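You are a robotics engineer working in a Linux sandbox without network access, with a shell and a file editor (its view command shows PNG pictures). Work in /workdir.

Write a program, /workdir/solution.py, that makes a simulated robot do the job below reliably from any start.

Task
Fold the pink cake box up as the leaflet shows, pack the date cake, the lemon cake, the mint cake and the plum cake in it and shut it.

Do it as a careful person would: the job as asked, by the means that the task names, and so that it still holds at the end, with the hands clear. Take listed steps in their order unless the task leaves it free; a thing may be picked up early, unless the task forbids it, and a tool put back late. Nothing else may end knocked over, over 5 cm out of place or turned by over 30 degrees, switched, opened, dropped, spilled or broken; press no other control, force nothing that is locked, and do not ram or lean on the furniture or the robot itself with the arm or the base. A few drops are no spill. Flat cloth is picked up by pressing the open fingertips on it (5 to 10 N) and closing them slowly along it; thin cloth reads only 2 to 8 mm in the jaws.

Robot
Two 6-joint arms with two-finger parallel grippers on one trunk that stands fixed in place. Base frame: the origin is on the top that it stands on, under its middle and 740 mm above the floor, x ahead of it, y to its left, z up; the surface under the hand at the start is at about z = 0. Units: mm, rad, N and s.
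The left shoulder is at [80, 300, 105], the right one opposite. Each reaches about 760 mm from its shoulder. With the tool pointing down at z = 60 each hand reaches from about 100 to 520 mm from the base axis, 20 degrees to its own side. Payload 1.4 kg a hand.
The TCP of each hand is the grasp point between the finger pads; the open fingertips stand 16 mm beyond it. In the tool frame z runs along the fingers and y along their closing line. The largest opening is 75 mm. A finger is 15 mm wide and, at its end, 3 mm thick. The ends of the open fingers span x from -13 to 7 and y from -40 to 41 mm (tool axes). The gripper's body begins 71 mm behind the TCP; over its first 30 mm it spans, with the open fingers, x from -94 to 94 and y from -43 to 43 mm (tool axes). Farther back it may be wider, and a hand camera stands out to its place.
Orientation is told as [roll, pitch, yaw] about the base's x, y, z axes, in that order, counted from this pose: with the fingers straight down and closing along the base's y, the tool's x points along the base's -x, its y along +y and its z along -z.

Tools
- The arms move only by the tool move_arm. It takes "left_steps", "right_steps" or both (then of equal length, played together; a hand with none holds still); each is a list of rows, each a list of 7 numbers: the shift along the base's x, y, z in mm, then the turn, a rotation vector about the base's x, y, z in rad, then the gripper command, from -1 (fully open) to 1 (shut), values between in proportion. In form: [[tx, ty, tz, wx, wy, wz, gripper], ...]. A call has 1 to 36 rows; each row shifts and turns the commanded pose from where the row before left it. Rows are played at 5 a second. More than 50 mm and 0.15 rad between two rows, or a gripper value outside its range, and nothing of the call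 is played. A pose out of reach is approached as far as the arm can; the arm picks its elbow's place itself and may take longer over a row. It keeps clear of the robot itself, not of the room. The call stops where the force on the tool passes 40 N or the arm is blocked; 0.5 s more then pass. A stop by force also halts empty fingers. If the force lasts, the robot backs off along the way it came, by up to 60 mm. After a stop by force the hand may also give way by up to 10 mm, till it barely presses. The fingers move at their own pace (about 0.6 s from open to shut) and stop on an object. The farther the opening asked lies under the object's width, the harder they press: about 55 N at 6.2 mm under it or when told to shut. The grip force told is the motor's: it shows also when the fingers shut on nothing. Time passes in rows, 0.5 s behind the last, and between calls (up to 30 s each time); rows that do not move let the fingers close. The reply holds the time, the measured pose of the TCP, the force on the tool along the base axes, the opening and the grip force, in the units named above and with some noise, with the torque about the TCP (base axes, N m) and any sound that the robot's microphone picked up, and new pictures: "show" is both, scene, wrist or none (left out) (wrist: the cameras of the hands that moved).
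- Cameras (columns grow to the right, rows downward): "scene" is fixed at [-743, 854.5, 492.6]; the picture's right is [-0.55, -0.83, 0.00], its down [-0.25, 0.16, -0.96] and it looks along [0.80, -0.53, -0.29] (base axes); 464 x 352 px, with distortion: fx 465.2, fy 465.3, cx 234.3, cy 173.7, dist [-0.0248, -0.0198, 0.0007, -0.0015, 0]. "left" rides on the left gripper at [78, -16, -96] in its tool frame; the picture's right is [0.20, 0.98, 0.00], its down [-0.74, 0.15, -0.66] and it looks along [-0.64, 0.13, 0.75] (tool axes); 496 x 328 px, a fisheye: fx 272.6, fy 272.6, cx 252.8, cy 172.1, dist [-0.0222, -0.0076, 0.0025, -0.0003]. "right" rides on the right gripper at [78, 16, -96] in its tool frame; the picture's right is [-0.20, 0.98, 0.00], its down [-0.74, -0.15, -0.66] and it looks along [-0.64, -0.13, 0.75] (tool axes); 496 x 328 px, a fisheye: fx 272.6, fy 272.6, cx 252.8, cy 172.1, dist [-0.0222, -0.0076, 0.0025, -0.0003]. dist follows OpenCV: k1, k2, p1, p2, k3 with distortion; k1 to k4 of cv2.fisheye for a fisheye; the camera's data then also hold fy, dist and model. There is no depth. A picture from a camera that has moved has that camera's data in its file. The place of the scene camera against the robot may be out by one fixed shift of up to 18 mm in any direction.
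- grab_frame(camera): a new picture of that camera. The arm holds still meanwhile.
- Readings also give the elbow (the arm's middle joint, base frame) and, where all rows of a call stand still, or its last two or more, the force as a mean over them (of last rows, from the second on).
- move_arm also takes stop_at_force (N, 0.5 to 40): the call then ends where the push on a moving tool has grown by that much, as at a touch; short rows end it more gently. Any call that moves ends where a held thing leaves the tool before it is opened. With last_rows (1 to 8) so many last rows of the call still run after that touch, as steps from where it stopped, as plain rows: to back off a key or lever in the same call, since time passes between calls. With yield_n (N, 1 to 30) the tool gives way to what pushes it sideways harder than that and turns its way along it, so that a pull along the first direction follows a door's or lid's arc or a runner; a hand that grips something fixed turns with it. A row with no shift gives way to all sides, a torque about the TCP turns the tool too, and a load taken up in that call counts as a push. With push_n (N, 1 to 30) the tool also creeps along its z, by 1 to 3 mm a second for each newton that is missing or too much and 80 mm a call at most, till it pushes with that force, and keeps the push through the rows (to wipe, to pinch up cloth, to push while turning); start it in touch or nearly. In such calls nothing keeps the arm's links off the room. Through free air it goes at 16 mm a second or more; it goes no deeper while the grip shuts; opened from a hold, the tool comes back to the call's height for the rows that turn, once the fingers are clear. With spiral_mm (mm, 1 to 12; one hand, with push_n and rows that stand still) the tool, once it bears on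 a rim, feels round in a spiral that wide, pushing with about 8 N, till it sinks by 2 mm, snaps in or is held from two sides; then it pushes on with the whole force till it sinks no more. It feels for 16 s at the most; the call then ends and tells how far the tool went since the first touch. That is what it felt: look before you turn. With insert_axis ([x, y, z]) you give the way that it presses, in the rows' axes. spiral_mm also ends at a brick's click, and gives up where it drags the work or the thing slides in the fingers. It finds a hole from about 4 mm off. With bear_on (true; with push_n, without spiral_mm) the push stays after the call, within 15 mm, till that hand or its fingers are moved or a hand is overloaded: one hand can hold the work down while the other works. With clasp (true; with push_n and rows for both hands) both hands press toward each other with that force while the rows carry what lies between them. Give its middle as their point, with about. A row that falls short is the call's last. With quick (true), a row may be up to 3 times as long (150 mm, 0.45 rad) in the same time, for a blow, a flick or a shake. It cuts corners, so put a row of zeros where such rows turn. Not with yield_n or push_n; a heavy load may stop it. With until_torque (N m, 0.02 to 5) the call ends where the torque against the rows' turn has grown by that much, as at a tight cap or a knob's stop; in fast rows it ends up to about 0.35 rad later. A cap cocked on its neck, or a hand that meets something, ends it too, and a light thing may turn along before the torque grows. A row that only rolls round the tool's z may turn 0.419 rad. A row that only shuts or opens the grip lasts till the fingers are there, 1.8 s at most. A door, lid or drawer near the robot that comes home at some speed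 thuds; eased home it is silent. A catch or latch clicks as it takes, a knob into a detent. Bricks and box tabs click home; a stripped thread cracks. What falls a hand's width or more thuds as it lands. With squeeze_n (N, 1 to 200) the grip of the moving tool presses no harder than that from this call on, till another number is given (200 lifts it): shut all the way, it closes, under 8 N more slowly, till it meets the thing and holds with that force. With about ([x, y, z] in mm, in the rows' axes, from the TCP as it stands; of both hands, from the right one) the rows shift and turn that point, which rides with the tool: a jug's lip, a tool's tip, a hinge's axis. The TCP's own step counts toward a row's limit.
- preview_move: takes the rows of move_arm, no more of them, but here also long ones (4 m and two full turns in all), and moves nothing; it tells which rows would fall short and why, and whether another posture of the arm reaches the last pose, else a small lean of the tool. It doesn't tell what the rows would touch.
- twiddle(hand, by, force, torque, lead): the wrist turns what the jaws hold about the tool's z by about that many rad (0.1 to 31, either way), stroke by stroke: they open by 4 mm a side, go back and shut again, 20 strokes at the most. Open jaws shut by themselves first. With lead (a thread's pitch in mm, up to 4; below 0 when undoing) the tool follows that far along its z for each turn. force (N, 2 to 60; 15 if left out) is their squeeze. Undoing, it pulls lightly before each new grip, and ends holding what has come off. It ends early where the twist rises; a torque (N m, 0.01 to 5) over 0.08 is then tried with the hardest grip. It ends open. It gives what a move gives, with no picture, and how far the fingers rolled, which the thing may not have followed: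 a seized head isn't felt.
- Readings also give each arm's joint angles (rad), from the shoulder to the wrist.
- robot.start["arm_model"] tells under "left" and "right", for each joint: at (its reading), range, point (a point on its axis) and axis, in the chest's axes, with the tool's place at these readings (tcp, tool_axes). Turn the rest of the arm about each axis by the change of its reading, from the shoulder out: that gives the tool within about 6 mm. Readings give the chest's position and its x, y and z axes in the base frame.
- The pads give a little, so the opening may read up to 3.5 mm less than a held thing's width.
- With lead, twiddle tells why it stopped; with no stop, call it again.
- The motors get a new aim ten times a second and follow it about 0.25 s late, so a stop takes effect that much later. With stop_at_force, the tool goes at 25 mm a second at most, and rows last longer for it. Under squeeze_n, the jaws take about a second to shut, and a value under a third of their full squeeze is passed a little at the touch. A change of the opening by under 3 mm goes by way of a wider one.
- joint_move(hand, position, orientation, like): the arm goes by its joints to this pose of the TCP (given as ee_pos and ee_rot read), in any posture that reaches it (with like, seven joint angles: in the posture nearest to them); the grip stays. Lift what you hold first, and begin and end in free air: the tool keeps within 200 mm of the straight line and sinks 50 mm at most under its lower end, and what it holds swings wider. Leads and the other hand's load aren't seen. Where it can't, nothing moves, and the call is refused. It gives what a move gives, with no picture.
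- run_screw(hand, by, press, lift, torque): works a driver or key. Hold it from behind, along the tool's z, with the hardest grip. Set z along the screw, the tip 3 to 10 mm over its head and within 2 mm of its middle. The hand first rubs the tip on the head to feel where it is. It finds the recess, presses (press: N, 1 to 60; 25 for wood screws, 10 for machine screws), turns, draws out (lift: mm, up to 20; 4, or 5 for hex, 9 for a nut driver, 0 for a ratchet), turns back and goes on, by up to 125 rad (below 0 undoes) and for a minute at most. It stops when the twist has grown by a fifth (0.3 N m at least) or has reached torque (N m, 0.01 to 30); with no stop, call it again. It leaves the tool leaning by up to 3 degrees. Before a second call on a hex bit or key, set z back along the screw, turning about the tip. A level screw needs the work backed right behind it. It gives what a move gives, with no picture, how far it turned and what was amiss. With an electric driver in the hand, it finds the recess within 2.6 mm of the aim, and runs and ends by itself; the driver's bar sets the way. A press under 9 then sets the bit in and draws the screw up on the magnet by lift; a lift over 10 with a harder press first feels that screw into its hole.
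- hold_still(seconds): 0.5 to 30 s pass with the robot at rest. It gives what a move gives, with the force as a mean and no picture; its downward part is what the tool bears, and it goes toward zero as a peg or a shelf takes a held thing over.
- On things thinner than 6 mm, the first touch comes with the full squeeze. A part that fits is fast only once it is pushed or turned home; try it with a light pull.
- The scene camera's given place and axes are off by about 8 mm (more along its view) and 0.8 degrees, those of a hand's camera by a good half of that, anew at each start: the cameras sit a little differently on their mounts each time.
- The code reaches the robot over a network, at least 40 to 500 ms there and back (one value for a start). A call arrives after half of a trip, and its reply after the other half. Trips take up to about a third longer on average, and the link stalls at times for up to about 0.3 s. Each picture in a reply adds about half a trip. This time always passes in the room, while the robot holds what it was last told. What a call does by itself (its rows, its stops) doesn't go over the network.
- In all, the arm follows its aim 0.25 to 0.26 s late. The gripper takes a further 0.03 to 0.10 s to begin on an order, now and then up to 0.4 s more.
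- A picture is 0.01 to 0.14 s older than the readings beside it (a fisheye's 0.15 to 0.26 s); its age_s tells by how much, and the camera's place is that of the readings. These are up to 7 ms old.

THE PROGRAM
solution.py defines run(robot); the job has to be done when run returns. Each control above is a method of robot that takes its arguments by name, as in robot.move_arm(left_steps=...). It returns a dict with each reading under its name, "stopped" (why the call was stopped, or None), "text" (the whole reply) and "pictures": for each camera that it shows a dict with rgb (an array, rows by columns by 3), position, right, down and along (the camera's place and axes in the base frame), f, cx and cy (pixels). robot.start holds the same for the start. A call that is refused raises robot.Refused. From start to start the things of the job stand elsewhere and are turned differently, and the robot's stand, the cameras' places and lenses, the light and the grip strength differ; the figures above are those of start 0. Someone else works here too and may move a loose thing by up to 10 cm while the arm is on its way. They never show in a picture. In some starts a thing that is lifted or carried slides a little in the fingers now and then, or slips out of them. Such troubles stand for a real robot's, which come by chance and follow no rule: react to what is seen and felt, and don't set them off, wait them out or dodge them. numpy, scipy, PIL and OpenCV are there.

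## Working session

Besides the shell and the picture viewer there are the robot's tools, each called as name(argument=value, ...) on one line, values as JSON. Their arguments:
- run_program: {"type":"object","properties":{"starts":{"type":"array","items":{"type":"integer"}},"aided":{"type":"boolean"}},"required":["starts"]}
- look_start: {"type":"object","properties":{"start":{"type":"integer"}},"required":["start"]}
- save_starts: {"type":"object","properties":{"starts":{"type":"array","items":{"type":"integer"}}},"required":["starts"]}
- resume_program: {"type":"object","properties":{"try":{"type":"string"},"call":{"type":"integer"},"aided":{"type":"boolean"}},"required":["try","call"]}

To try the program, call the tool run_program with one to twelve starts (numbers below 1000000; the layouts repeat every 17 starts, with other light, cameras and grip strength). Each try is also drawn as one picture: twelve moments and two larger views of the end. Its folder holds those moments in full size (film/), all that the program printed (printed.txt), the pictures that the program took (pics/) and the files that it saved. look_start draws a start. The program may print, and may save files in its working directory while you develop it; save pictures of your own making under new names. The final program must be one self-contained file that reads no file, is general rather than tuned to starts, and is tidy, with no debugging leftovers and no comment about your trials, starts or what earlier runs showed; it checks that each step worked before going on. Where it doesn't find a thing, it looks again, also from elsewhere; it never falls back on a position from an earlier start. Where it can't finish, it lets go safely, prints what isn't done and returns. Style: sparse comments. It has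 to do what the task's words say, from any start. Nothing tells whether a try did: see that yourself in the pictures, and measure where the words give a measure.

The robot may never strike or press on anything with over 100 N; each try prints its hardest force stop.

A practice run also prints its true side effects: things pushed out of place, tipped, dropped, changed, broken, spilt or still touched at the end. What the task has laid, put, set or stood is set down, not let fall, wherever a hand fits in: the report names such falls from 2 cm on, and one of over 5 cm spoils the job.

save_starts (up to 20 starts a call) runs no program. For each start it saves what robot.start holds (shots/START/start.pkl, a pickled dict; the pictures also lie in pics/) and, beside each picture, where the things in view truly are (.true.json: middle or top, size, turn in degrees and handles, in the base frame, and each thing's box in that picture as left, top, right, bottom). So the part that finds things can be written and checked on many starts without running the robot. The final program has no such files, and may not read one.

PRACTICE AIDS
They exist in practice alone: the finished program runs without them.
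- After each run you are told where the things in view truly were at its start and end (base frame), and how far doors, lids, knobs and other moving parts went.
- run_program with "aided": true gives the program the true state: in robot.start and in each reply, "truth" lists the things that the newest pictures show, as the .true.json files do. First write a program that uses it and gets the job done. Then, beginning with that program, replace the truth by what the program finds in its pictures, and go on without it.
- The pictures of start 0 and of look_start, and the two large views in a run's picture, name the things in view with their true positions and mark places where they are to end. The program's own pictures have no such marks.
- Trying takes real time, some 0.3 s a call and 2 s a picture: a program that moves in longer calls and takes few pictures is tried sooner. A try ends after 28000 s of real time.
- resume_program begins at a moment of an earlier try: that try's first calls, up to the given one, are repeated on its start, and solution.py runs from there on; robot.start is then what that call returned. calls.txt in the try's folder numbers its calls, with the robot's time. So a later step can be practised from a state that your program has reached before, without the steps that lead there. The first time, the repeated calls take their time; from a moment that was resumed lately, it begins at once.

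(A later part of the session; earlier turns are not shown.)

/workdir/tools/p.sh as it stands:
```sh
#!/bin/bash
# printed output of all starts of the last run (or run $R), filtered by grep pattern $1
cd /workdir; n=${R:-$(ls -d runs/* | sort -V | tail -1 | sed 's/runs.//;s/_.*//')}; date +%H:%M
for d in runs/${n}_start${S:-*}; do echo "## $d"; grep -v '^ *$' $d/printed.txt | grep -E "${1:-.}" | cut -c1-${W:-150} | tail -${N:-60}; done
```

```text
truly, at the start (base frame, mm): pink cake box middle [318.0, 141.0, 2.0], turned 95.0 degrees; date cake middle [647.0, 58.0, 20.0], turned 87.0 degrees; pink cake box inside top [316.0, 141.0, 3.0], turned 95.0 degrees; lemon cake middle [659.0, 147.0, 20.0], turned 83.0 degrees; mint cake middle [569.0, 159.0, 20.0], turned 87.0 degrees; plum cake middle [558.0, 69.0, 20.0], turned 75.0 degrees; pink cake box right front ear middle [421.0, 255.0, 2.0], turned to -0.0 degrees (shut 90.0, open 0.0); pink cake box right side middle [309.0, 246.0, 2.0], turned to 0.0 degrees (shut 90.0, open 0.0); pink cake box front wall middle [428.0, 150.0, 2.0], turned to -0.0 degrees (shut 90.0, open 0.0); pink cake box wall top middle [456.0, 152.0, 2.0], turned to -0.0 degrees (shut 90.0, open 0.0); cake box leaflet middle [535.0, -162.0, 133.0], turned 174.0 degrees; pink cake box inner wall middle [483.0, 154.0, 2.0], turned to 0.0 degrees (shut 90.0, open 0.0); pink cake box right back ear middle [200.0, 237.0, 2.0], turned to 0.0 degrees (shut 90.0, open 0.0); pink cake box back wall middle [208.0, 132.0, 2.0], turned to -0.0 degrees (shut 90.0, open 0.0); pink cake box left front ear middle [439.0, 45.0, 2.0], turned to -0.0 degrees (shut 90.0, open 0.0); pink cake box left side middle [327.0, 36.0, 2.0], turned to 0.0 degrees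 (shut 90.0, open 0.0)
truly, at the end (base frame, mm): pink cake box middle [375.0, 84.0, 2.0], turned 118.0 degrees; date cake middle [415.0, 71.0, 14.0], turned -153.0 degrees; pink cake box inside top [374.0, 84.0, 3.0], turned 118.0 degrees; lemon cake middle [358.0, 44.0, 14.0], turned 27.0 degrees; mint cake middle [383.0, 130.0, 14.0], turned 27.0 degrees; plum cake middle [325.0, 98.0, 14.0], turned 28.0 degrees; pink cake box lid flap middle [193.0, -12.0, 179.0], turned to 79.1 degrees (shut 90.0, open 0.0); pink cake box left side middle [414.0, 12.0, 26.0], turned to 89.0 degrees (shut 90.0, open 0.0); pink cake box wall top middle [449.0, 124.0, 50.0], turned to 86.3 degrees (shut 90.0, open 0.0); pink cake box inner wall middle [446.0, 122.0, 26.0], turned to 92.8 degrees (shut 90.0, open 0.0); pink cake box lid middle [224.0, 5.0, 100.0], turned to 10.5 degrees (shut 90.0, open 0.0); pink cake box front wall middle [452.0, 125.0, 26.0], turned to 89.4 degrees (shut 90.0, open 0.0); pink cake box left back ear middle [329.0, -2.0, 26.0], turned to 94.6 degrees (shut 90.0, open 0.0); pink cake box right lid wing middle [201.0, 77.0, 113.0], turned to 95.0 degrees (shut 90.0, open 0.0); pink cake box left lid wing middle [271.0, -56.0, 113.0], turned to 94.6 degrees (shut 90.0, open 0.0); pink cake box back wall middle [283.0, 36.0, 18.0], turned to 42.7 degrees (shut 90.0, open 0.0)
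truly, parts that move: pink cake box right front ear turns from 90 (shut) to 0 (open) degrees: -0 at the start, -3.3 to 149.7 on the way, 89.6 at the end; pink cake box right side turns from 90 (shut) to 0 (open) degrees: 0 at the start, 0 to 136.1 on the way, 89.8 at the end; pink cake box front wall turns from 90 (shut) to 0 (open) degrees: -0 at the start, -7.5 to 90.6 on the way, 89.4 at the end; pink cake box wall top turns from 90 (shut) to 0 (open) degrees: -0 at the start, -0.4 to 98.5 on the way, 86.3 at the end; pink cake box inner wall turns from 90 (shut) to 0 (open) degrees: 0 at the start, -1.1 to 110.1 on the way, 92.8 at the end; pink cake box right back ear turns from 90 (shut) to 0 (open) degrees: 0 at the start, -3.3 to 161.8 on the way, 86.2 at the end; pink cake box back wall turns from 90 (shut) to 0 (open) degrees: -0 at the start, -9.1 to 63.6 on the way, 42.7 at the end; pink cake box left front ear turns from 90 (shut) to 0 (open) degrees: -0 at the start, -1.8 to 146.8 on the way, 89.6 at the end

start 11: the program ran to its end; ended at 1250 s after 426 calls; force stops 0; side effects: none; picture: runs/120_start11/film.png
truly, at the start (base frame, mm): pink cake box middle [267.0, 225.0, 2.0], turned 101.0 degrees; date cake middle [712.0, 123.0, 20.0], turned 78.0 degrees; pink cake box inside top [265.0, 225.0, 3.0], turned 101.0 degrees; lemon cake middle [737.0, 210.0, 20.0], turned 74.0 degrees; mint cake middle [650.0, 235.0, 20.0], turned 78.0 degrees; plum cake middle [625.0, 149.0, 20.0], turned 66.0 degrees; pink cake box wall top middle [402.0, 251.0, 2.0], turned to -0.0 degrees (shut 90.0, open 0.0); pink cake box inner wall middle [429.0, 256.0, 2.0], turned to 0.0 degrees (shut 90.0, open 0.0); pink cake box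 front wall middle [375.0, 246.0, 2.0], turned to -0.0 degrees (shut 90.0, open 0.0); pink cake box right front ear middle [357.0, 350.0, 2.0], turned to -0.0 degrees (shut 90.0, open 0.0); pink cake box left front ear middle [397.0, 143.0, 2.0], turned to -0.0 degrees (shut 90.0, open 0.0); pink cake box right side middle [247.0, 329.0, 2.0], turned to 0.0 degrees (shut 90.0, open 0.0); cake box leaflet middle [533.0, -152.0, 133.0], turned -170.0 degrees; pink cake box left side middle [286.0, 122.0, 2.0], turned to 0.0 degrees (shut 90.0, open 0.0); pink cake box back wall middle [158.0, 205.0, 2.0], turned to -0.0 degrees (shut 90.0, open 0.0); pink cake box right back ear middle [139.0, 308.0, 2.0], turned to 0.0 degrees (shut 90.0, open 0.0)
truly, at the end (base frame, mm): pink cake box middle [417.0, 66.0, 2.0], turned 113.0 degrees; date cake middle [455.0, 53.0, 14.0], turned 23.0 degrees; pink cake box inside top [415.0, 65.0, 3.0], turned 113.0 degrees; lemon cake middle [395.0, 26.0, 14.0], turned 24.0 degrees; mint cake middle [371.0, 85.0, 14.0], turned 24.0 degrees; plum cake middle [431.0, 104.0, 14.0], turned 25.0 degrees; pink cake box lid flap middle [227.0, -16.0, 184.0], turned to 66.2 degrees (shut 90.0, open 0.0); pink cake box wall top middle [494.0, 99.0, 50.0], turned to 84.6 degrees (shut 90.0, open 0.0); pink cake box front wall middle [497.0, 100.0, 26.0], turned to 89.4 degrees (shut 90.0, open 0.0); pink cake box inner wall middle [490.0, 97.0, 27.0], turned to 94.5 degrees (shut 90.0, open 0.0); pink cake box lid middle [261.0, -1.0, 101.0], turned to 11.1 degrees (shut 90.0, open 0.0); pink cake box right lid wing middle [244.0, 72.0, 114.0], turned to 98.7 degrees (shut 90.0, open 0.0); pink cake box left side middle [449.0, -10.0, 26.0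], turned to 88.9 degrees (shut 90.0, open 0.0); pink cake box right side middle [384.0, 141.0, 26.0], turned to 89.0 degrees (shut 90.0, open 0.0); cake board middle [681.0, 179.0, 5.0], turned 74.0 degrees; pink cake box left back ear middle [364.0, -17.0, 26.0], turned to 94.4 degrees (shut 90.0, open 0.0)
truly, parts that move: pink cake box wall top turns from 90 (shut) to 0 (open) degrees: -0 at the start, -0.7 to 98.5 on the way, 84.6 at the end; pink cake box inner wall turns from 90 (shut) to 0 (open) degrees: 0 at the start, -0.7 to 105.4 on the way, 94.5 at the end; pink cake box front wall turns from 90 (shut) to 0 (open) degrees: -0 at the start, -10.2 to 90.9 on the way, 89.4 at the end; pink cake box right front ear turns from 90 (shut) to 0 (open) degrees: -0 at the start, -0 to 153 on the way, 89.6 at the end; pink cake box left front ear turns from 90 (shut) to 0 (open) degrees: -0 at the start, -1.3 to 139.5 on the way, 89.6 at the end; pink cake box right side turns from 90 (shut) to 0 (open) degrees: 0 at the start, 0 to 133.7 on the way, 89 at the end; pink cake box left side turns from 90 (shut) to 0 (open) degrees: 0 at the start, 0 to 134.9 on the way, 88.9 at the end; pink cake box back wall turns from 90 (shut) to 0 (open) degrees: -0 at the start, -3.5 to 61.4 on the way, 43.1 at the end

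start 12: the program ran to its end; ended at 1408 s after 432 calls; force stops 0; side effects: none; picture: runs/120_start12/film.png
truly, at the start (base frame, mm): pink cake box middle [307.0, 170.0, 2.0], turned 53.0 degrees; date cake middle [594.0, 312.0, 20.0], turned -103.0 degrees; pink cake box inside top [305.0, 171.0, 3.0], turned 53.0 degrees; lemon cake middle [567.0, 226.0, 20.0], turned -107.0 degrees; mint cake middle [653.0, 199.0, 20.0], turned -103.0 degrees; plum cake middle [680.0, 285.0, 20.0], turned -115.0 degrees; pink cake box right side middle [371.0, 254.0, 2.0], turned to 0.0 degrees (shut 90.0, open 0.0); pink cake box right back ear middle [283.0, 321.0, 2.0], turned to 0.0 degrees (shut 90.0, open 0.0); pink cake box right front ear middle [460.0, 186.0, 2.0], turned to -0.0 degrees (shut 90.0, open 0.0); cake box leaflet middle [559.0, -163.0, 133.0], turned 174.0 degrees; pink cake box back wall middle [219.0, 237.0, 2.0], turned to -0.0 degrees (shut 90.0, open 0.0); pink cake box front wall middle [395.0, 103.0, 2.0], turned to -0.0 degrees (shut 90.0, open 0.0); pink cake box wall top middle [417.0, 87.0, 2.0], turned to -0.0 degrees (shut 90.0, open 0.0); pink cake box right lid wing middle [190.0, 379.0, 2.0], turned to 0.0 degrees (shut 90.0, open 0.0); pink cake box inner wall middle [438.0, 70.0, 2.0], turned to 0.0 degrees (shut 90.0, open 0.0); cake board middle [623.0, 256.0, 5.0], turned -107.0 degrees
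truly, at the end (base frame, mm): pink cake box middle [260.0, 125.0, 2.0], turned 164.0 degrees; date cake middle [223.0, 100.0, 14.0], turned -109.0 degrees; pink cake box inside top [260.0, 123.0, 3.0], turned 164.0 degrees; lemon cake middle [296.0, 148.0, 14.0], turned -106.0 degrees; mint cake middle [234.0, 164.0, 14.0], turned 164.0 degrees; plum cake middle [279.0, 84.0, 14.0], turned 163.0 degrees; pink cake box lid flap middle [202.0, -75.0, 181.0], turned to 71.4 degrees (shut 90.0, open 0.0); pink cake box left back ear middle [289.0, 28.0, 26.0], turned to 87.1 degrees (shut 90.0, open 0.0); pink cake box left lid wing middle [289.0, -48.0, 113.0], turned to 91.5 degrees (shut 90.0, open 0.0); pink cake box left side middle [339.0, 102.0, 26.0], turned to 89.0 degrees (shut 90.0, open 0.0); pink cake box lid middle [212.0, -39.0, 100.0], turned to 11.1 degrees (shut 90.0, open 0.0); pink cake box back wall middle [231.0, 25.0, 18.0], turned to 42.4 degrees (shut 90.0, open 0.0); pink cake box right lid wing middle [145.0, -6.0, 113.0], turned to 101.0 degrees (shut 90.0, open 0.0); pink cake box right back ear middle [185.0, 62.0, 26.0], turned to 94.4 degrees (shut 90.0, open 0.0); pink cake box left front ear middle [334.0, 190.0, 26.0], turned to 89.6 degrees (shut 90.0, open 0.0); pink cake box wall top middle [283.0, 205.0, 50.0], turned to 85.8 degrees (shut 90.0, open 0.0)
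truly, parts that move: pink cake box right side turns from 90 (shut) to 0 (open) degrees: 0 at the start, 0 to 134.8 on the way, 88.9 at the end; pink cake box right back ear turns from 90 (shut) to 0 (open) degrees: 0 at the start, -1.1 to 161.9 on the way, 94.4 at the end; pink cake box right front ear turns from 90 (shut) to 0 (open) degrees: -0 at the start, -1.1 to 153.3 on the way, 89.6 at the end; pink cake box back wall turns from 90 (shut) to 0 (open) degrees: -0 at the start, -2.5 to 47.9 on the way, 42.4 at the end; pink cake box front wall turns from 90 (shut) to 0 (open) degrees: -0 at the start, -8.9 to 90.2 on the way, 89.4 at the end; pink cake box wall top turns from 90 (shut) to 0 (open) degrees: -0 at the start, -0.6 to 97.8 on the way, 85.8 at the end; pink cake box right lid wing turns from 90 (shut) to 0 (open) degrees: 0 at the start, 0 to 171.6 on the way, 101 at the end; pink cake box inner wall turns from 90 (shut) to 0 (open) degrees: 0 at the start, 0 to 105.4 on the way, 93.3 at the end

start 14: the program ran to its end; ended at 1009 s after 355 calls; force stops 0; side effects: none; picture: runs/120_start14/film.png
truly, at the start (base frame, mm): pink cake box middle [296.0, 135.0, 2.0], turned 127.0 degrees; date cake middle [734.0, 243.0, 20.0], turned 161.0 degrees; pink cake box inside top [294.0, 134.0, 3.0], turned 127.0 degrees; lemon cake middle [651.0, 278.0, 20.0], turned 157.0 degrees; mint cake middle [616.0, 195.0, 20.0], turned 161.0 degrees; plum cake middle [699.0, 160.0, 20.0], turned 149.0 degrees; pink cake box inner wall middle [428.0, 234.0, 2.0], turned to 0.0 degrees (shut 90.0, open 0.0); pink cake box right front ear middle [322.0, 287.0, 2.0], turned to -0.0 degrees (shut 90.0, open 0.0); pink cake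 box wall top middle [406.0, 218.0, 2.0], turned to -0.0 degrees (shut 90.0, open 0.0); pink cake box front wall middle [384.0, 202.0, 2.0], turned to -0.0 degrees (shut 90.0, open 0.0); pink cake box right side middle [232.0, 220.0, 2.0], turned to 0.0 degrees (shut 90.0, open 0.0); pink cake box left front ear middle [449.0, 118.0, 2.0], turned to -0.0 degrees (shut 90.0, open 0.0); cake box leaflet middle [608.0, -163.0, 133.0], turned -170.0 degrees; pink cake box left side middle [359.0, 51.0, 2.0], turned to 0.0 degrees (shut 90.0, open 0.0); cake board middle [675.0, 219.0, 5.0], turned 157.0 degrees; pink cake box right back ear middle [144.0, 153.0, 2.0], turned to 0.0 degrees (shut 90.0, open 0.0)
truly, at the end (base frame, mm): pink cake box middle [384.0, 132.0, 2.0], turned 126.0 degrees; date cake middle [426.0, 133.0, 14.0], turned 127.0 degrees; pink cake box inside top [382.0, 131.0, 3.0], turned 126.0 degrees; lemon cake middle [333.0, 143.0, 14.0], turned 128.0 degrees; mint cake middle [386.0, 176.0, 14.0], turned 127.0 degrees; plum cake middle [375.0, 94.0, 14.0], turned 126.0 degrees; pink cake box wall top middle [451.0, 181.0, 50.0], turned to 82.5 degrees (shut 90.0, open 0.0); pink cake box lid flap middle [222.0, 13.0, 183.0], turned to 76.7 degrees (shut 90.0, open 0.0); pink cake box left lid wing middle [304.0, -21.0, 115.0], turned to 92.2 degrees (shut 90.0, open 0.0); pink cake box inner wall middle [448.0, 179.0, 27.0], turned to 96.5 degrees (shut 90.0, open 0.0); pink cake box front wall middle [453.0, 183.0, 26.0], turned to 89.4 degrees (shut 90.0, open 0.0); pink cake box lid middle [248.0, 32.0, 102.0], turned to 12.7 degrees (shut 90.0, open 0.0); pink cake box left side middle [432.0, 66.0, 26.0], turned to 88.9 degrees (shut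 90.0, open 0.0); pink cake box right side middle [335.0, 198.0, 26.0], turned to 88.8 degrees (shut 90.0, open 0.0); pink cake box right lid wing middle [215.0, 100.0, 115.0], turned to 97.6 degrees (shut 90.0, open 0.0); pink cake box left back ear middle [351.0, 39.0, 26.0], turned to 94.0 degrees (shut 90.0, open 0.0)
truly, parts that move: pink cake box inner wall turns from 90 (shut) to 0 (open) degrees: 0 at the start, 0 to 108.4 on the way, 96.5 at the end; pink cake box right front ear turns from 90 (shut) to 0 (open) degrees: -0 at the start, -2 to 152.9 on the way, 89.6 at the end; pink cake box wall top turns from 90 (shut) to 0 (open) degrees: -0 at the start, -0.1 to 98.7 on the way, 82.5 at the end; pink cake box front wall turns from 90 (shut) to 0 (open) degrees: -0 at the start, -5.5 to 90.6 on the way, 89.4 at the end; pink cake box right side turns from 90 (shut) to 0 (open) degrees: 0 at the start, 0 to 135.3 on the way, 88.8 at the end; pink cake box left front ear turns from 90 (shut) to 0 (open) degrees: -0 at the start, -3.1 to 152.1 on the way, 89.6 at the end; pink cake box left side turns from 90 (shut) to 0 (open) degrees: 0 at the start, 0 to 136 on the way, 88.9 at the end; pink cake box right back ear turns from 90 (shut) to 0 (open) degrees: 0 at the start, -2 to 162.8 on the way, 94.6 at the end

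start 15: the program ran to its end; ended at 1029 s after 325 calls; force stops 2, the hardest at 40 N; side effects: none; picture: runs/120_start15/film.png
truly, at the start (base frame, mm): pink cake box middle [299.0, 209.0, 2.0], turned 99.0 degrees; date cake middle [778.0, 272.0, 20.0], turned -173.0 degrees; pink cake box inside top [298.0, 209.0, 3.0], turned 99.0 degrees; lemon cake middle [688.0, 267.0, 20.0], turned -177.0 degrees; mint cake middle [692.0, 177.0, 20.0], turned -173.0 degrees; plum cake middle [782.0, 182.0, 20.0], turned 175.0 degrees; pink cake box right front ear middle [394.0, 331.0, 2.0], turned to -0.0 degrees (shut 90.0, open 0.0); pink cake box front wall middle [409.0, 226.0, 2.0], turned to -0.0 degrees (shut 90.0, open 0.0); pink cake box wall top middle [436.0, 231.0, 2.0], turned to -0.0 degrees (shut 90.0, open 0.0); pink cake box inner wall middle [462.0, 235.0, 2.0], turned to 0.0 degrees (shut 90.0, open 0.0); pink cake box right side middle [283.0, 313.0, 2.0], turned to 0.0 degrees (shut 90.0, open 0.0); pink cake box left front ear middle [427.0, 122.0, 2.0], turned to -0.0 degrees (shut 90.0, open 0.0); pink cake box left side middle [316.0, 105.0, 2.0], turned to 0.0 degrees (shut 90.0, open 0.0); pink cake box right back ear middle [174.0, 296.0, 2.0], turned to 0.0 degrees (shut 90.0, open 0.0); pink cake box back wall middle [190.0, 191.0, 2.0], turned to -0.0 degrees (shut 90.0, open 0.0); pink cake box left back ear middle [207.0, 87.0, 2.0], turned to 0.0 degrees (shut 90.0, open 0.0)
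truly, at the end (base frame, mm): pink cake box middle [233.0, 257.0, 2.0], turned 69.0 degrees; date cake middle [778.0, 272.0, 20.0], turned -173.0 degrees; pink cake box inside top [232.0, 257.0, 3.0], turned 69.0 degrees; lemon cake middle [688.0, 267.0, 20.0], turned -177.0 degrees; mint cake middle [692.0, 177.0, 20.0], turned -173.0 degrees; plum cake middle [782.0, 182.0, 20.0], turned 175.0 degrees; pink cake box inner wall middle [326.0, 222.0, 59.0], turned to 72.4 degrees (shut 90.0, open 0.0); pink cake box right front ear middle [332.0, 281.0, 31.0], turned to 88.0 degrees (shut 90.0, open 0.0); pink cake box wall top middle [343.0, 215.0, 42.0], turned to 21.4 degrees (shut 90.0, open 0.0); pink cake box front wall middle [328.0, 221.0, 20.0], turned to 51.4 degrees (shut 90.0, open 0.0); pink cake box right side middle [264.0, 337.0, 26.0], turned to 79.2 degrees (shut 90.0, open 0.0); pink cake box left front ear middle [294.0, 173.0, 30.0], turned to 84.8 degrees (shut 90.0, open 0.0); pink cake box left side middle [203.0, 176.0, 26.0], turned to 79.9 degrees (shut 90.0, open 0.0); pink cake box left back ear middle [136.0, 230.0, 31.0], turned to 94.3 degrees (shut 90.0, open 0.0); pink cake box right back ear middle [178.0, 341.0, 31.0], turned to 93.9 degrees (shut 90.0, open 0.0); pink cake box left lid wing middle [-6.0, 244.0, 7.0], turned to -0.0 degrees (shut 90.0, open 0.0)
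truly, parts that move: pink cake box right front ear turns from 90 (shut) to 0 (open) degrees: -0 at the start, -0.4 to 153.4 on the way, 88 at the end; pink cake box front wall turns from 90 (shut) to 0 (open) degrees: -0 at the start, -11.8 to 90.7 on the way, 51.4 at the end; pink cake box wall top turns from 90 (shut) to 0 (open) degrees: -0 at the start, -0.1 to 59.9 on the way, 21.4 at the end; pink cake box inner wall turns from 90 (shut) to 0 (open) degrees: 0 at the start, 0 to 125 on the way, 72.4 at the end; pink cake box right side turns from 90 (shut) to 0 (open) degrees: 0 at the start, 0 to 134.4 on the way, 79.2 at the end; pink cake box left front ear turns from 90 (shut) to 0 (open) degrees: -0 at the start, -1.5 to 144.8 on the way, 84.8 at the end; pink cake box left side turns from 90 (shut) to 0 (open) degrees: 0 at the start, 0 to 135 on the way, 79.9 at the end; pink cake box right back ear turns from 90 (shut) to 0 (open) degrees: 0 at the start, -0.4 to 161.9 on the way, 93.9 at the end

start 16: the program ran to its end; ended at 228 s after 90 calls; force stops 0; side effects: none; picture: runs/120_start16/film.png
truly, at the start (base frame, mm): pink cake box middle [359.0, 147.0, 2.0], turned 102.0 degrees; date cake middle [735.0, 186.0, 20.0], turned -138.0 degrees; pink cake box inside top [357.0, 147.0, 3.0], turned 102.0 degrees; lemon cake middle [664.0, 131.0, 20.0], turned -142.0 degrees; mint cake middle [719.0, 60.0, 20.0], turned -138.0 degrees; plum cake middle [790.0, 115.0, 20.0], turned -150.0 degrees; pink cake box right front ear middle [447.0, 273.0, 2.0], turned to -0.0 degrees (shut 90.0, open 0.0); pink cake box right side middle [337.0, 251.0, 2.0], turned to 0.0 degrees (shut 90.0, open 0.0); pink cake box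 front wall middle [467.0, 169.0, 2.0], turned to -0.0 degrees (shut 90.0, open 0.0); pink cake box wall top middle [494.0, 175.0, 2.0], turned to -0.0 degrees (shut 90.0, open 0.0); pink cake box inner wall middle [520.0, 180.0, 2.0], turned to 0.0 degrees (shut 90.0, open 0.0); pink cake box right back ear middle [229.0, 228.0, 2.0], turned to 0.0 degrees (shut 90.0, open 0.0); cake box leaflet middle [597.0, -164.0, 133.0], turned 173.0 degrees; pink cake box back wall middle [250.0, 125.0, 2.0], turned to -0.0 degrees (shut 90.0, open 0.0); pink cake box left front ear middle [490.0, 66.0, 2.0], turned to -0.0 degrees (shut 90.0, open 0.0); pink cake box left side middle [380.0, 43.0, 2.0], turned to 0.0 degrees (shut 90.0, open 0.0)
truly, at the end (base frame, mm): pink cake box middle [359.0, 147.0, 2.0], turned 102.0 degrees; date cake middle [731.0, 175.0, 20.0], turned -128.0 degrees; pink cake box inside top [357.0, 147.0, 3.0], turned 102.0 degrees; lemon cake middle [664.0, 134.0, 20.0], turned -143.0 degrees; mint cake middle [718.0, 80.0, 20.0], turned -143.0 degrees; plum cake middle [789.0, 117.0, 20.0], turned -151.0 degrees; pink cake box lid middle [147.0, 104.0, 2.0], turned to 0.0 degrees (shut 90.0, open 0.0); pink cake box left lid wing middle [163.0, 9.0, 2.0], turned to 0.0 degrees (shut 90.0, open 0.0); pink cake box inner wall middle [520.0, 180.0, 2.0], turned to 0.0 degrees (shut 90.0, open 0.0); pink cake box lid flap middle [48.0, 83.0, 2.0], turned to 0.0 degrees (shut 90.0, open 0.0); cake board middle [727.0, 125.0, 5.0], turned -143.0 degrees; pink cake box left front ear middle [490.0, 66.0, 2.0], turned to -0.0 degrees (shut 90.0, open 0.0); pink cake box right lid wing middle [124.0, 197.0, 2.0], turned to 0.0 degrees (shut 90.0,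 open 0.0); pink cake box back wall middle [250.0, 125.0, 2.0], turned to -0.0 degrees (shut 90.0, open 0.0); pink cake box wall top middle [494.0, 175.0, 2.0], turned to -0.0 degrees (shut 90.0, open 0.0); pink cake box front wall middle [467.0, 169.0, 2.0], turned to -0.0 degrees (shut 90.0, open 0.0)
truly, parts that move: pink cake box right front ear turns from 90 (shut) to 0 (open) degrees: -0 at the start, -0 to -0 on the way, -0 at the end; pink cake box right side turns from 90 (shut) to 0 (open) degrees: 0 at the start, 0 to 0 on the way, 0 at the end; pink cake box front wall turns from 90 (shut) to 0 (open) degrees: -0 at the start, -0 to -0 on the way, -0 at the end; pink cake box wall top turns from 90 (shut) to 0 (open) degrees: -0 at the start, -0 to -0 on the way, -0 at the end; pink cake box inner wall turns from 90 (shut) to 0 (open) degrees: 0 at the start, 0 to 0 on the way, 0 at the end; pink cake box right back ear turns from 90 (shut) to 0 (open) degrees: 0 at the start, 0 to 0 on the way, 0 at the end; pink cake box back wall turns from 90 (shut) to 0 (open) degrees: -0 at the start, -0 to -0 on the way, -0 at the end; pink cake box left front ear turns from 90 (shut) to 0 (open) degrees: -0 at the start, -0 to -0 on the way, -0 at the end
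```

```bash
cd /workdir && R=120 S=14 N=30 tools/p.sh | tail -40; wc -l src/*
```

```text
09:07
## runs/120_start14
   #335 cake mint (385,177,36) z-4 in(29,34,-1) true [383. 174.   3.] 127.0 
   #335 cake plum (705,160,60) z3  true [699. 160.   9.] 149.0 
 again pack 2 #335 t957 cpu125 
DONE pack 2 #335 t957 cpu125 {'inner': 97, 'top': 82, 'bear+': 95, 'back': 44, 'bear-': 94, 'lid': 13, 'wing-': 92, 'wing+': 98, 'tuck': 77}
  carry plum left (-35,-32,-0) tilt 52
   #337 see l 0.00 h1.5 (381,130,37) d(-1,-0,-0.4) top 82(+8~0)
   #337 cake plum (696,160,58) z4  true [699. 160.   9.] 149.0 
   #341 see l 0.58 h1.3 (381,130,37) d(-1,-0,-0.4) top 82(+8~0)
   #343 cake plum (371,83,37) z3 in(-35,-32,-0) true [368.  81.  59.] 126.0 2
   #345 see l 0.86 h0.2 (381,130,37) d(-2,1,-0.3) top 82(+8~0)
   #345 cake lemon (330,142,35) z1 in(-32,39,-2) true [331. 141.   3.] 128.0 
   #345 cake mint (384,175,35) z4 in(32,34,-2) true [383. 174.   3.] 127.0 
   #345 cake plum (371,93,37) z11 in(-27,-25,0) true [374.  93.   3.] 127.0 
 again pack 3 #345 t984 cpu128 
DONE pack 3 #345 t984 cpu128 {'inner': 97, 'top': 82, 'bear+': 95, 'back': 44, 'bear-': 94, 'lid': 13, 'wing-': 92, 'wing+': 98, 'tuck': 77}
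  carry date left (35,-32,0) tilt 52
   #347 see l 0.00 h1.7 (381,130,37) d(-2,1,-0.3) top 82(+8~0)
   #347 cake date (736,242,71) z3  true [734. 243.   9.] 161.0 
   #351 see l 0.76 h0.2 (381,130,37) d(-3,1,-0.4) top 82(+8~0)
   #353 cake date (425,124,37) z3 in(35,-32,0) true [421. 124.  61.] 126.0 3
   #355 see l 0.68 h0.2 (384,132,36) d(-2,-0,0.1) top 82(+8~0)
   #355 cake date (424,132,36) z11 in(35,-24,-0) true [426. 133.   3.] 127.0 
   #355 cake lemon (331,142,37) z1 in(-34,39,1) true [333. 143.   3.] 128.0 
   #355 cake mint (384,175,37) z-3 in(27,34,1) true [386. 176.   3.] 127.0 
   #355 cake plum (375,94,36) z11 in(-29,-25,-0) true [375.  94.   3.] 126.0 
 again pack 4 #355 t1008 cpu129 
DONE pack 4 #355 t1008 cpu129 {'inner': 96, 'top': 82, 'bear+': 95, 'back': 44, 'bear-': 94, 'lid': 13, 'wing-': 92, 'wing+': 98, 'tuck': 77}
END tance(v, float) else v for v in (plan.way.style if isinstance(plan.way.style, tuple) else [plan.way.style])], round(plan.score), '' if plan.hold i
                                                                                                                                                      
ValueError: matmul: Input operand 1 does not have enough dimensions (has 0, gufunc core with signature (n?,k),(k,m?)->(n?,m?) requires 1)
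     1 src/LIB
   219 src/arms.py
    64 src/box.py
   144 src/cakes.py
    68 src/cam.py
   128 src/dev.py
    93 src/find.py
   211 src/hands.py
   383 src/job.py
   173 src/kin.py
   224 src/plan.py
    61 src/prim.py
   132 src/room.py
   241 src/see.py
    66 src/survey.py
     6 src/t1.py
    54 src/t2.py
    46 src/t3.py
   304 src/ways.py
  2618 total
```

```bash
cd /workdir && cat src/job.py
```

```text
# crease: the angle that it must keep, how far it is bent for that at first and at most
BENDS = {'side+': (76, 133, 138), 'side-': (76, 133, 138), 'wing+': (88, 153, 166), 'wing-': (88, 153, 166), 'tuck': (66, 126, 136)}
TRAY = 'front', 'top', 'inner', 'side+', 'side-', 'fear+', 'fear-'


class Job(Survey):
    """Each step does one piece of its work and looks at the result; it returns True once nothing is left to do."""

    def __init__(self, robot):
        super().__init__(robot)
        self.tops, self.packed, self.rounds, self.raised = {name: top for name, (_, top, _) in BENDS.items()}, {}, 0, False
        ears = 'fear+', 'fear-', 'bear+', 'bear-'
        self.steps = [(what, step, name) for what, step, names in (
            ('folding the sides up', Job.fold_flap, ('side+', 'side-')), ('folding the ears in', Job.fold_ear, ears),
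            ('rolling the front wall in', Job.fold_front, ('front',)), ("folding the lid's wings and flap up", Job.fold_flap, ('wing+', 'wing-', 'tuck')),
            ('raising the back wall', Job.fold_back, ('back',)), ('packing the cakes', Job.pack, (1, 2, 3, 4)),
            ('shutting the lid', Job.shut, ('lid',))) for name in names]

    def work(self):
        while self.steps:
            self.achieve(*self.steps[0][1:])
            del self.steps[0]

    def achieve(self, step, name):
        trouble, self.setbacks = None, 0
        for self.rounds in range(10):
            try:
                if trouble:
                    self.recover(name)
                    trouble = None
                if step(self, name):
                    return
                self.setbacks += self.rounds > 0
            except Trouble as error:
                trouble, self.setbacks = error, self.setbacks + 1
        raise trouble or Trouble('the card does not stay as it is folded')

    def withdraw(self):
        """Lets go of everything and lifts both hands clear."""
        for arm in sorted(self.arms.values(), key=lambda arm: arm is self.holding):
            arm.laden = False
            self.retreat(arm, 0 if arm.opening < 1 else min(arm.opening + 25, WIDE))
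        self.holding = None
        for arm in self.arms.values():
            with suppress(Trouble):
                self.park(arm)

    def recover(self, name):
        self.withdraw()
        names = [name] if name in PANELS and name not in self.belief.fixed else []
        self.after(self.arms[nearer_side(self.B[:3, 3])], 15, **{name: (self.angles[name], 25) for name in names})

    def after(self, arm, shift=4, **expected):
        """Looks at what a piece of work has done; expected: crease -> (angle, doubt)."""
        self.belief.suspect()
        self.belief.stir(shift, creases=2)
        for name, (angle, doubt) in expected.items():
            self.belief.expect(name, angle, doubt)
        return self.see(arm, *[name for name in expected if expected[name][1] > 8])

    def nudge(self, arm, H, down, against):
        """Brings a pad against a flat panel's edge; returns the crease's frame as the finger has felt it."""
        self.approach(arm, down.placed(H))
        arm.follow(down.placed(H))
        H = pose(np.clip(arm.miss[2], -8, 8) * Z) @ H
        arm.follow(against.placed(H))
        return pose(np.clip(arm.miss, -8, 8)) @ H

    def pry(self, name):
        w, middle, _ = FLAPS[name]
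        arm, (R, push) = self.begin(pry_task(name, self.angles))
        start = self.B
        for _ in range(3):
            H = self.nudge(arm, self.B @ crease(name, middle), *nudge_way(w, R, push))
            arm.follow(pry_way(w, R, push).placed(H))
            self.after(arm, **{name: (20, 20)}, **({'top': (8, 10)} if name == 'front' else {}))
            if self.gapes(name) or apart(start, self.B, 150) > 25:
                break

    def gapes(self, name):
        if name == 'front':
            return front_edge(*self.front_state())[2] > 28 or self.front_state()[1] > 60
        return FLAPS[name][0] * np.sin(min(self.angles[name], 90) * DEG) > 17

    def sweep(self, name, top):
        w, middle, _ = FLAPS[name]
        arm, R = self.begin(sweep_task(name, self.angles, top))
        H = self.B @ crease(name, middle)
        (stages, back), extra = sweep_way(w, R, self.angles[name], top), 0
        for stage in stages:
            arm.follow(stage.placed(H, extra))
            extra = extra + arm.settle()
        self.robot.hold_still(seconds=6)
        arm.follow(back.placed(H))
        ears = {ear: (self.angles[ear] - 3, 8) for ear in PANELS if PANELS[ear][0] == name}
        self.after(arm, **{name: (0.6 * top, 20)}, **ears)

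    def fold_flap(self, name):
        least, _, most = BENDS[name]
        if self.angles[name] >= least - self.setbacks:
            return True
        if not self.gapes(name):
            self.pry(name)
        if self.gapes(name):
            self.sweep(name, self.tops[name])
            if self.angles[name] > least - 25:
                self.tops[name] = min(self.tops[name] + np.clip((least + 4 - self.angles[name]) / 0.6, 0, 18), most)

    def fold_ear(self, name):
        side = PANELS[name][0]
        if self.angles[name] > (80 if name[0] == 'f' else 87) - self.setbacks:
            return True
        arm, style = self.begin(ear_task(name, self.angles))
        there, back = ear_way(name, *style)
        self.insist(arm, there.placed(self.B), squeeze_n=28)
        self.robot.hold_still(seconds=5)
        self.insist(arm, back.placed(self.B))
        self.after(arm, 10, **{name: (0.58 * style[2], 20), side: (self.angles[side], 6)})

    def front_state(self):
        return self.angles['front'], self.angles['top'] + self.angles['inner']

    def fold_front(self, name):
        front, bend = self.front_state()
        if front > 75 and bend > 150:
            if sum(arm.clicks for arm in self.arms.values()) < 2:
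                arm, R = self.begin(seat_task(self.angles))
                arm.follow(seat_way(R).placed(self.B @ crease(name)))
            for part in TRAY:
                self.belief.expect(part, 90, 0.5)
            return True
        if not self.gapes(name):
            self.pry(name)
        if self.gapes(name):
            self.roll_front()

    def roll_front(self):
        front, bend = self.front_state()
        broken = front > 9 and bend > 15

        def whole(*style):
            first = [roll_way(*style, front, bend)] if broken else [crimp_way(*style, front, bend), roll_way(*style, 35, 38)]
            return joined(*first, *fork_way(*style), seat_way(lean(0, *style)))

        arm, style = self.begin(front_task(whole, self.angles, ('base', 'lid') if broken else ('base',)))
        if not broken:
            self.insist(arm, crimp_way(*style, front, bend).placed(self.B @ crease('front')), squeeze_n=28)
            self.after(arm, front=(35, 12), top=(38, 15))
            if min(self.front_state()) <= 15:
                return
            self.approach(arm, roll_way(*style, *self.front_state()).placed(self.B @ crease('front')))
        H = self.B @ crease('front')
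        roll = roll_way(*style, *self.front_state())
        for part, sprung in ('front', 50), ('top', 55), ('inner', 20):
            self.belief.expect(part, sprung, 20)
        self.insist(arm, roll.placed(H), squeeze_n=200)
        self.robot.hold_still(seconds=30)
        for inward in 27, 32, 29:
            over, down = fork_way(*style, inward)
            self.insist(arm, over.placed(H))
            if arm.miss[2] < 5:
                self.insist(arm, down.placed(H))
                break
            self.insist(arm, roll[-2:-1].placed(H))
        if arm.tip()[2] > 27:
            raise Trouble('the jaws sit on the front wall')
        close, stroke, leave = pinch_way(*style)
        self.insist(arm, close.placed(H))
        for _ in range(3):
            if arm.opening > 10.5:
                self.insist(arm, joined(down[-1:], close).placed(H))
        self.insist(arm, stroke.placed(H), squeeze_n=6)
        self.insist(arm, leave.placed(H))
        self.insist(arm, seat_way(lean(0, *style), 6).placed(H), squeeze_n=200)
        self.belief.suspect(front=50, top=50, inner=55)
        self.after(arm, front=(90, 20), top=(90, 8), inner=(90, 20))

    def fold_back(self, name):
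        if self.raised and self.closure > 42:
            return True
        if self.closure < 17:
            for wing in 'wing+', 'wing-':
                if self.angles[wing] < 83 and not self.rounds:
                    self.sweep(wing, self.tops[wing])
            arm, style = self.begin(tilt_task(self.angles))
            (there, back), expected = tilt_way(*style), dict(back=(25, 12), lid=(0, 3))
        else:
            arm, style = self.begin(raise_task(self.angles))
            (there, back), expected, self.raised = raise_way(style, self.angles), dict(back=(45, 12), lid=(12, 8)), True
        self.insist(arm, there.placed(self.B), squeeze_n=200)
        self.robot.hold_still(seconds=7)
        self.insist(arm, back.placed(self.B))
        self.after(arm, 10, **expected)

    @property
    def cakes(self):
        return {name: self.B @ self.packed[name] if name in self.packed else self.room.cakes[name] for name in FLAVOURS}

    def glance(self, arm):
        """A new picture; if it should show the box and does not, the box is sought first."""
        sight = self.snap(arm)
        self.belief.stir(2)
        if self.belief.update(sight) < 0.45 and norm(apply(inv(self.B), arm.tip())[:2]) < 130:
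            self.see(arm)
            return self.snap(arm)
        return sight

    def spot_cakes(self, arm, sought):
        """Notes where the cakes in a new picture lie; returns the sought one's pose as seen, or None."""
        def search(name, reach):
            C, (share,) = locate(name, [sight], self.belief, seeds(self.cakes[name][:3, 3], reach, 10, (0, 45)), (6, 6, 3, 0.3))
            return share + 0.17 * (name == sought and reach == 30), turned_like(C, self.cakes[name])

        sight, found = self.glance(arm), {}
        camera = forward(arm.side, sight.q + self.belief.offsets(arm.side))[0] @ arm.seat
        for name, last in self.cakes.items():
            due = name not in self.packed and sight.shows(sight.view.project(apply(last, 30 * CORNERS), camera), 200).all()
            share, C = search(name, 30)
            if share < (0.55 if name == sought else 0.35 if due else -1):
                share, C = max((share, C), search(name, 350 if name == sought else 130), key=lambda find: find[0])
            if share > 0.35:
                found[name] = C
                self.note_cake(name, C, C[:3, 3] + CAKE * Z - camera[:3, 3])
        return found.get(sought)

    def note_cake(self, name, C, ray=-Z):
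        inside = np.abs(apply(inv(self.B), C[:3, 3])[:2]).max() < 66
        support = CARD if inside else BOARD[2] * (self.room.from_board(C[:3, 3] * (1, 1, 0)) < 0)
        lies = C[2, 3] < support + 14
        C = pose((support - C[2, 3]) * lies * (ray / ray[2] if inside else Z)) @ C
        for table in self.packed, self.room.cakes:
            table.pop(name, None)
        if inside and lies:
            self.packed[name] = inv(self.B) @ C
        else:
            self.room.cakes[name] = C

    def find_cake(self, name):
        """Looks for a cake where it was last, then elsewhere."""
        last, box, board = (T[:3, 3] for T in (self.cakes[name], self.B, self.room.board))
        for target in last, (box + last) / 2, box, board, *(last + 90 * ring(4)):
            arm = self.arms[nearer_side(target)]
            with suppress(Trouble):
                self.look_at(arm, target + CAKE * Z)
            if self.spot_cakes(arm, name) is not None:
                return
        raise Trouble(f'the {name} cake is not to be seen')

    def pack(self, count):
        astray = [name for name, C in self.packed.items() if under_flaps(C) > 2 * self.setbacks]
        if len(self.packed) >= count and not astray:
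            return True
        self.let_go()
        name = min(astray or self.room.cakes, key=lambda name: min(norm(self.cakes[name][:3, 3] - foot) for foot in FOOT.values()))
        if self.rounds == 0 and count == 1 or self.setbacks > 1 and not astray:
            self.find_cake(name)
            with suppress(Stuck):
                self.arrange(pack_task(self.room, self.angles))
        for _ in range(6):
            others = [T for other, T in self.cakes.items() if other != name]
            plan = plan_packing(self.room, self.cakes[name], others)
            if plan:
                return self.carry(name, *plan)
            plan = plan_shove(self.room, self.cakes[name], others)
            shift = self.reach_for(self.arms[plan.side], name, plan.way)
            if shift is not None:
                self.arms[plan.side].follow(plan.way.placed(pose(apply(shift, plan.B[:3, 3]) - plan.B[:3, 3])))
                for loose in list(self.room.cakes):
                    self.find_cake(loose)

    def reach_for(self, arm, name, way):
        """Goes to where a way begins and looks; returns how the cake lies against the plan, or None if that is too far off."""
        planned = self.cakes[name]
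        self.clear_for(arm.side, way)
        self.approach(arm, way)
        C = self.spot_cakes(arm, name)
        if C is None:
            self.find_cake(name)
        elif apart(C, planned, CAKE[0]) < 30:
            C[2, 3] = planned[2, 3] + np.clip(0.5 * (C[2, 3] - planned[2, 3]), -4, 4)
            if inverse(arm.side, C @ inv(planned) @ way.poses()[0])[1] > -0.06:
                return C @ inv(planned)

    def carry(self, name, side, place, pick, drop):
        arm, grasp, B = self.arms[side], inv(pick) @ self.cakes[name], self.B
        above = [Way(points=[waypoint(lifted(side, T), 62 if name in self.packed else WIDE)]) for T in (pick, drop)]
        shift = self.reach_for(arm, name, joined(*above))
        if shift is None:
            return
        pick = shift @ pick
        tip, top = apply(pick, TIP), apply(lifted(side, pick), TIP)
        arm.follow(above[0][:].to((tip + top) / 2, R=pick[:3, :3]).to(tip, speed=8).to(opening=52).to(shut=True).to().to().to().to()[1:], squeeze_n=20)
        if not 46 < arm.opening < 62:
            raise Trouble(f'the {name} cake was missed')
        arm.laden = True
        try:
            arm.follow(Way(pick[:3, :3]).to(top, speed=12))
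            self.approach(arm, above[1])
            sight, held = self.glance(arm), arm.T @ grasp
            if apart(B, self.B, 60) > 20:
                raise Trouble('the box has moved')
            seen, (share,) = locate(name, [sight], self.belief, seeds(held[:3, 3], 8, 8, [heading(held) / DEG]), (4, 4, 4, 0.05))
            slid = np.clip(seen[:3, 3] - held[:3, 3], -15, 15) * (share > 0.15)
            place, drop = (self.B @ inv(B) @ T for T in (place, pose(-slid) @ drop))
            outward = self.B[:3, :2] @ np.sign((inv(self.B) @ place)[:2, 3])
            if not any(self.lower(arm, pose(aside * outward) @ drop) for aside in (0, 5, 9)):
                raise Trouble(f'something lies under the {name} cake')
            self.release(arm)
            self.note_cake(name, place)
        except Trouble:
            if arm.opening > 40 and arm.laden:
                arm.follow(Way(points=[waypoint(lifted(side, arm.T), 52)]))
                self.approach(arm, above[0])
                self.lower(arm, pick)
                self.release(arm)
            arm.laden = False
            self.retreat(arm, WIDE, 80)
        self.find_cake(name)

    @staticmethod
    def lower(arm, T):
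        """Sets a held cake down; returns whether it got all the way."""
        tip = apply(T, TIP)
        arm.follow(Way(T[:3, :3], 52).to(tip + 25 * Z, speed=12).to(tip, 3 * T[2, 2] ** 3 * Z, speed=6).to())
        return arm.miss[2] < 9

    @staticmethod
    def release(arm):
        arm.laden = False
        top = apply(lifted(arm.side, tool_pose(arm.at)), TIP)
        arm.follow(Way(points=[arm.at]).to(opening=arm.opening + 7.5).to().to().to(top, speed=12)[1:])

    @property
    def closure(self):
        return self.angles['back'] + self.angles['lid']

    def shut(self, name):
        """One hand brings the lid over and keeps it from springing back until it stays shut by itself."""
        plan = self.arrange(shut_task(self.angles))
        arm, style = self.arms[plan.side], plan.way.style
        self.clear_for(arm.side, plan.way.placed(self.B))
        waiting = plan.hold.placed(self.B)
        self.clear_for(arm.other.side, waiting)
        self.approach(arm.other, waiting)
        if not self.arrive(arm, plan.way):
            return
        ajar = self.closure < 167
        arm.follow(reach_behind(style, self.angles, 158 if ajar else self.closure).placed(self.B))
        self.holding, lag = arm, 0
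        if ajar:
            self.after(arm.other, back=(89, 2), lid=(66, 6))
            lag = 158 - self.closure
            if lag > 18:
                raise Trouble('the lid sticks')
        for attempt in range(4):
            if self.closure > 167 or self.tuck_in(arm, style, lag, plan.hold.style, 114 + 4 * attempt):
                arm.follow(push_way(style, 0, 174 + lag, 180 + lag, 5.5).placed(self.B))
                self.robot.hold_still(seconds=12)
            felt = arm.tip()[2]
            arm.follow(push_way(style, 0, 160 + lag, 156 + lag).placed(self.B))
            self.robot.hold_still(seconds=15)
            self.belief.suspect(lid=66, tuck=60)
            self.after(arm.other, lid=(90, 8), tuck=(85, 8))
            if self.closure > 175 - self.setbacks and 35 < felt < 58:
                self.withdraw()
                return True
        raise Trouble('the flap does not stay in')

    def tuck_in(self, arm, style, lag, grip, pinch):
        """The other hand leads the lid's flap in behind the front wall; returns whether it is there."""
        guide = arm.other
        over, down, leave = (way.placed(self.B) for way in guide_way(grip, self.closure - 90, self.angles['tuck'], pinch))
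        self.approach(guide, over)
        self.insist(guide, joined(over, down), squeeze_n=20)
        if guide.miss[2] < 10:
            arm.follow(push_way(style, 0, 164 + lag, 173 + lag, 4).placed(self.B))
        self.insist(guide, leave)
        self.belief.suspect(lid=78, tuck=62)
        self.belief.suspect(lid=66)
        self.after(guide, lid=(84, 8), tuck=(93, 8))
        return self.closure > 168 and self.angles['tuck'] > 78
```

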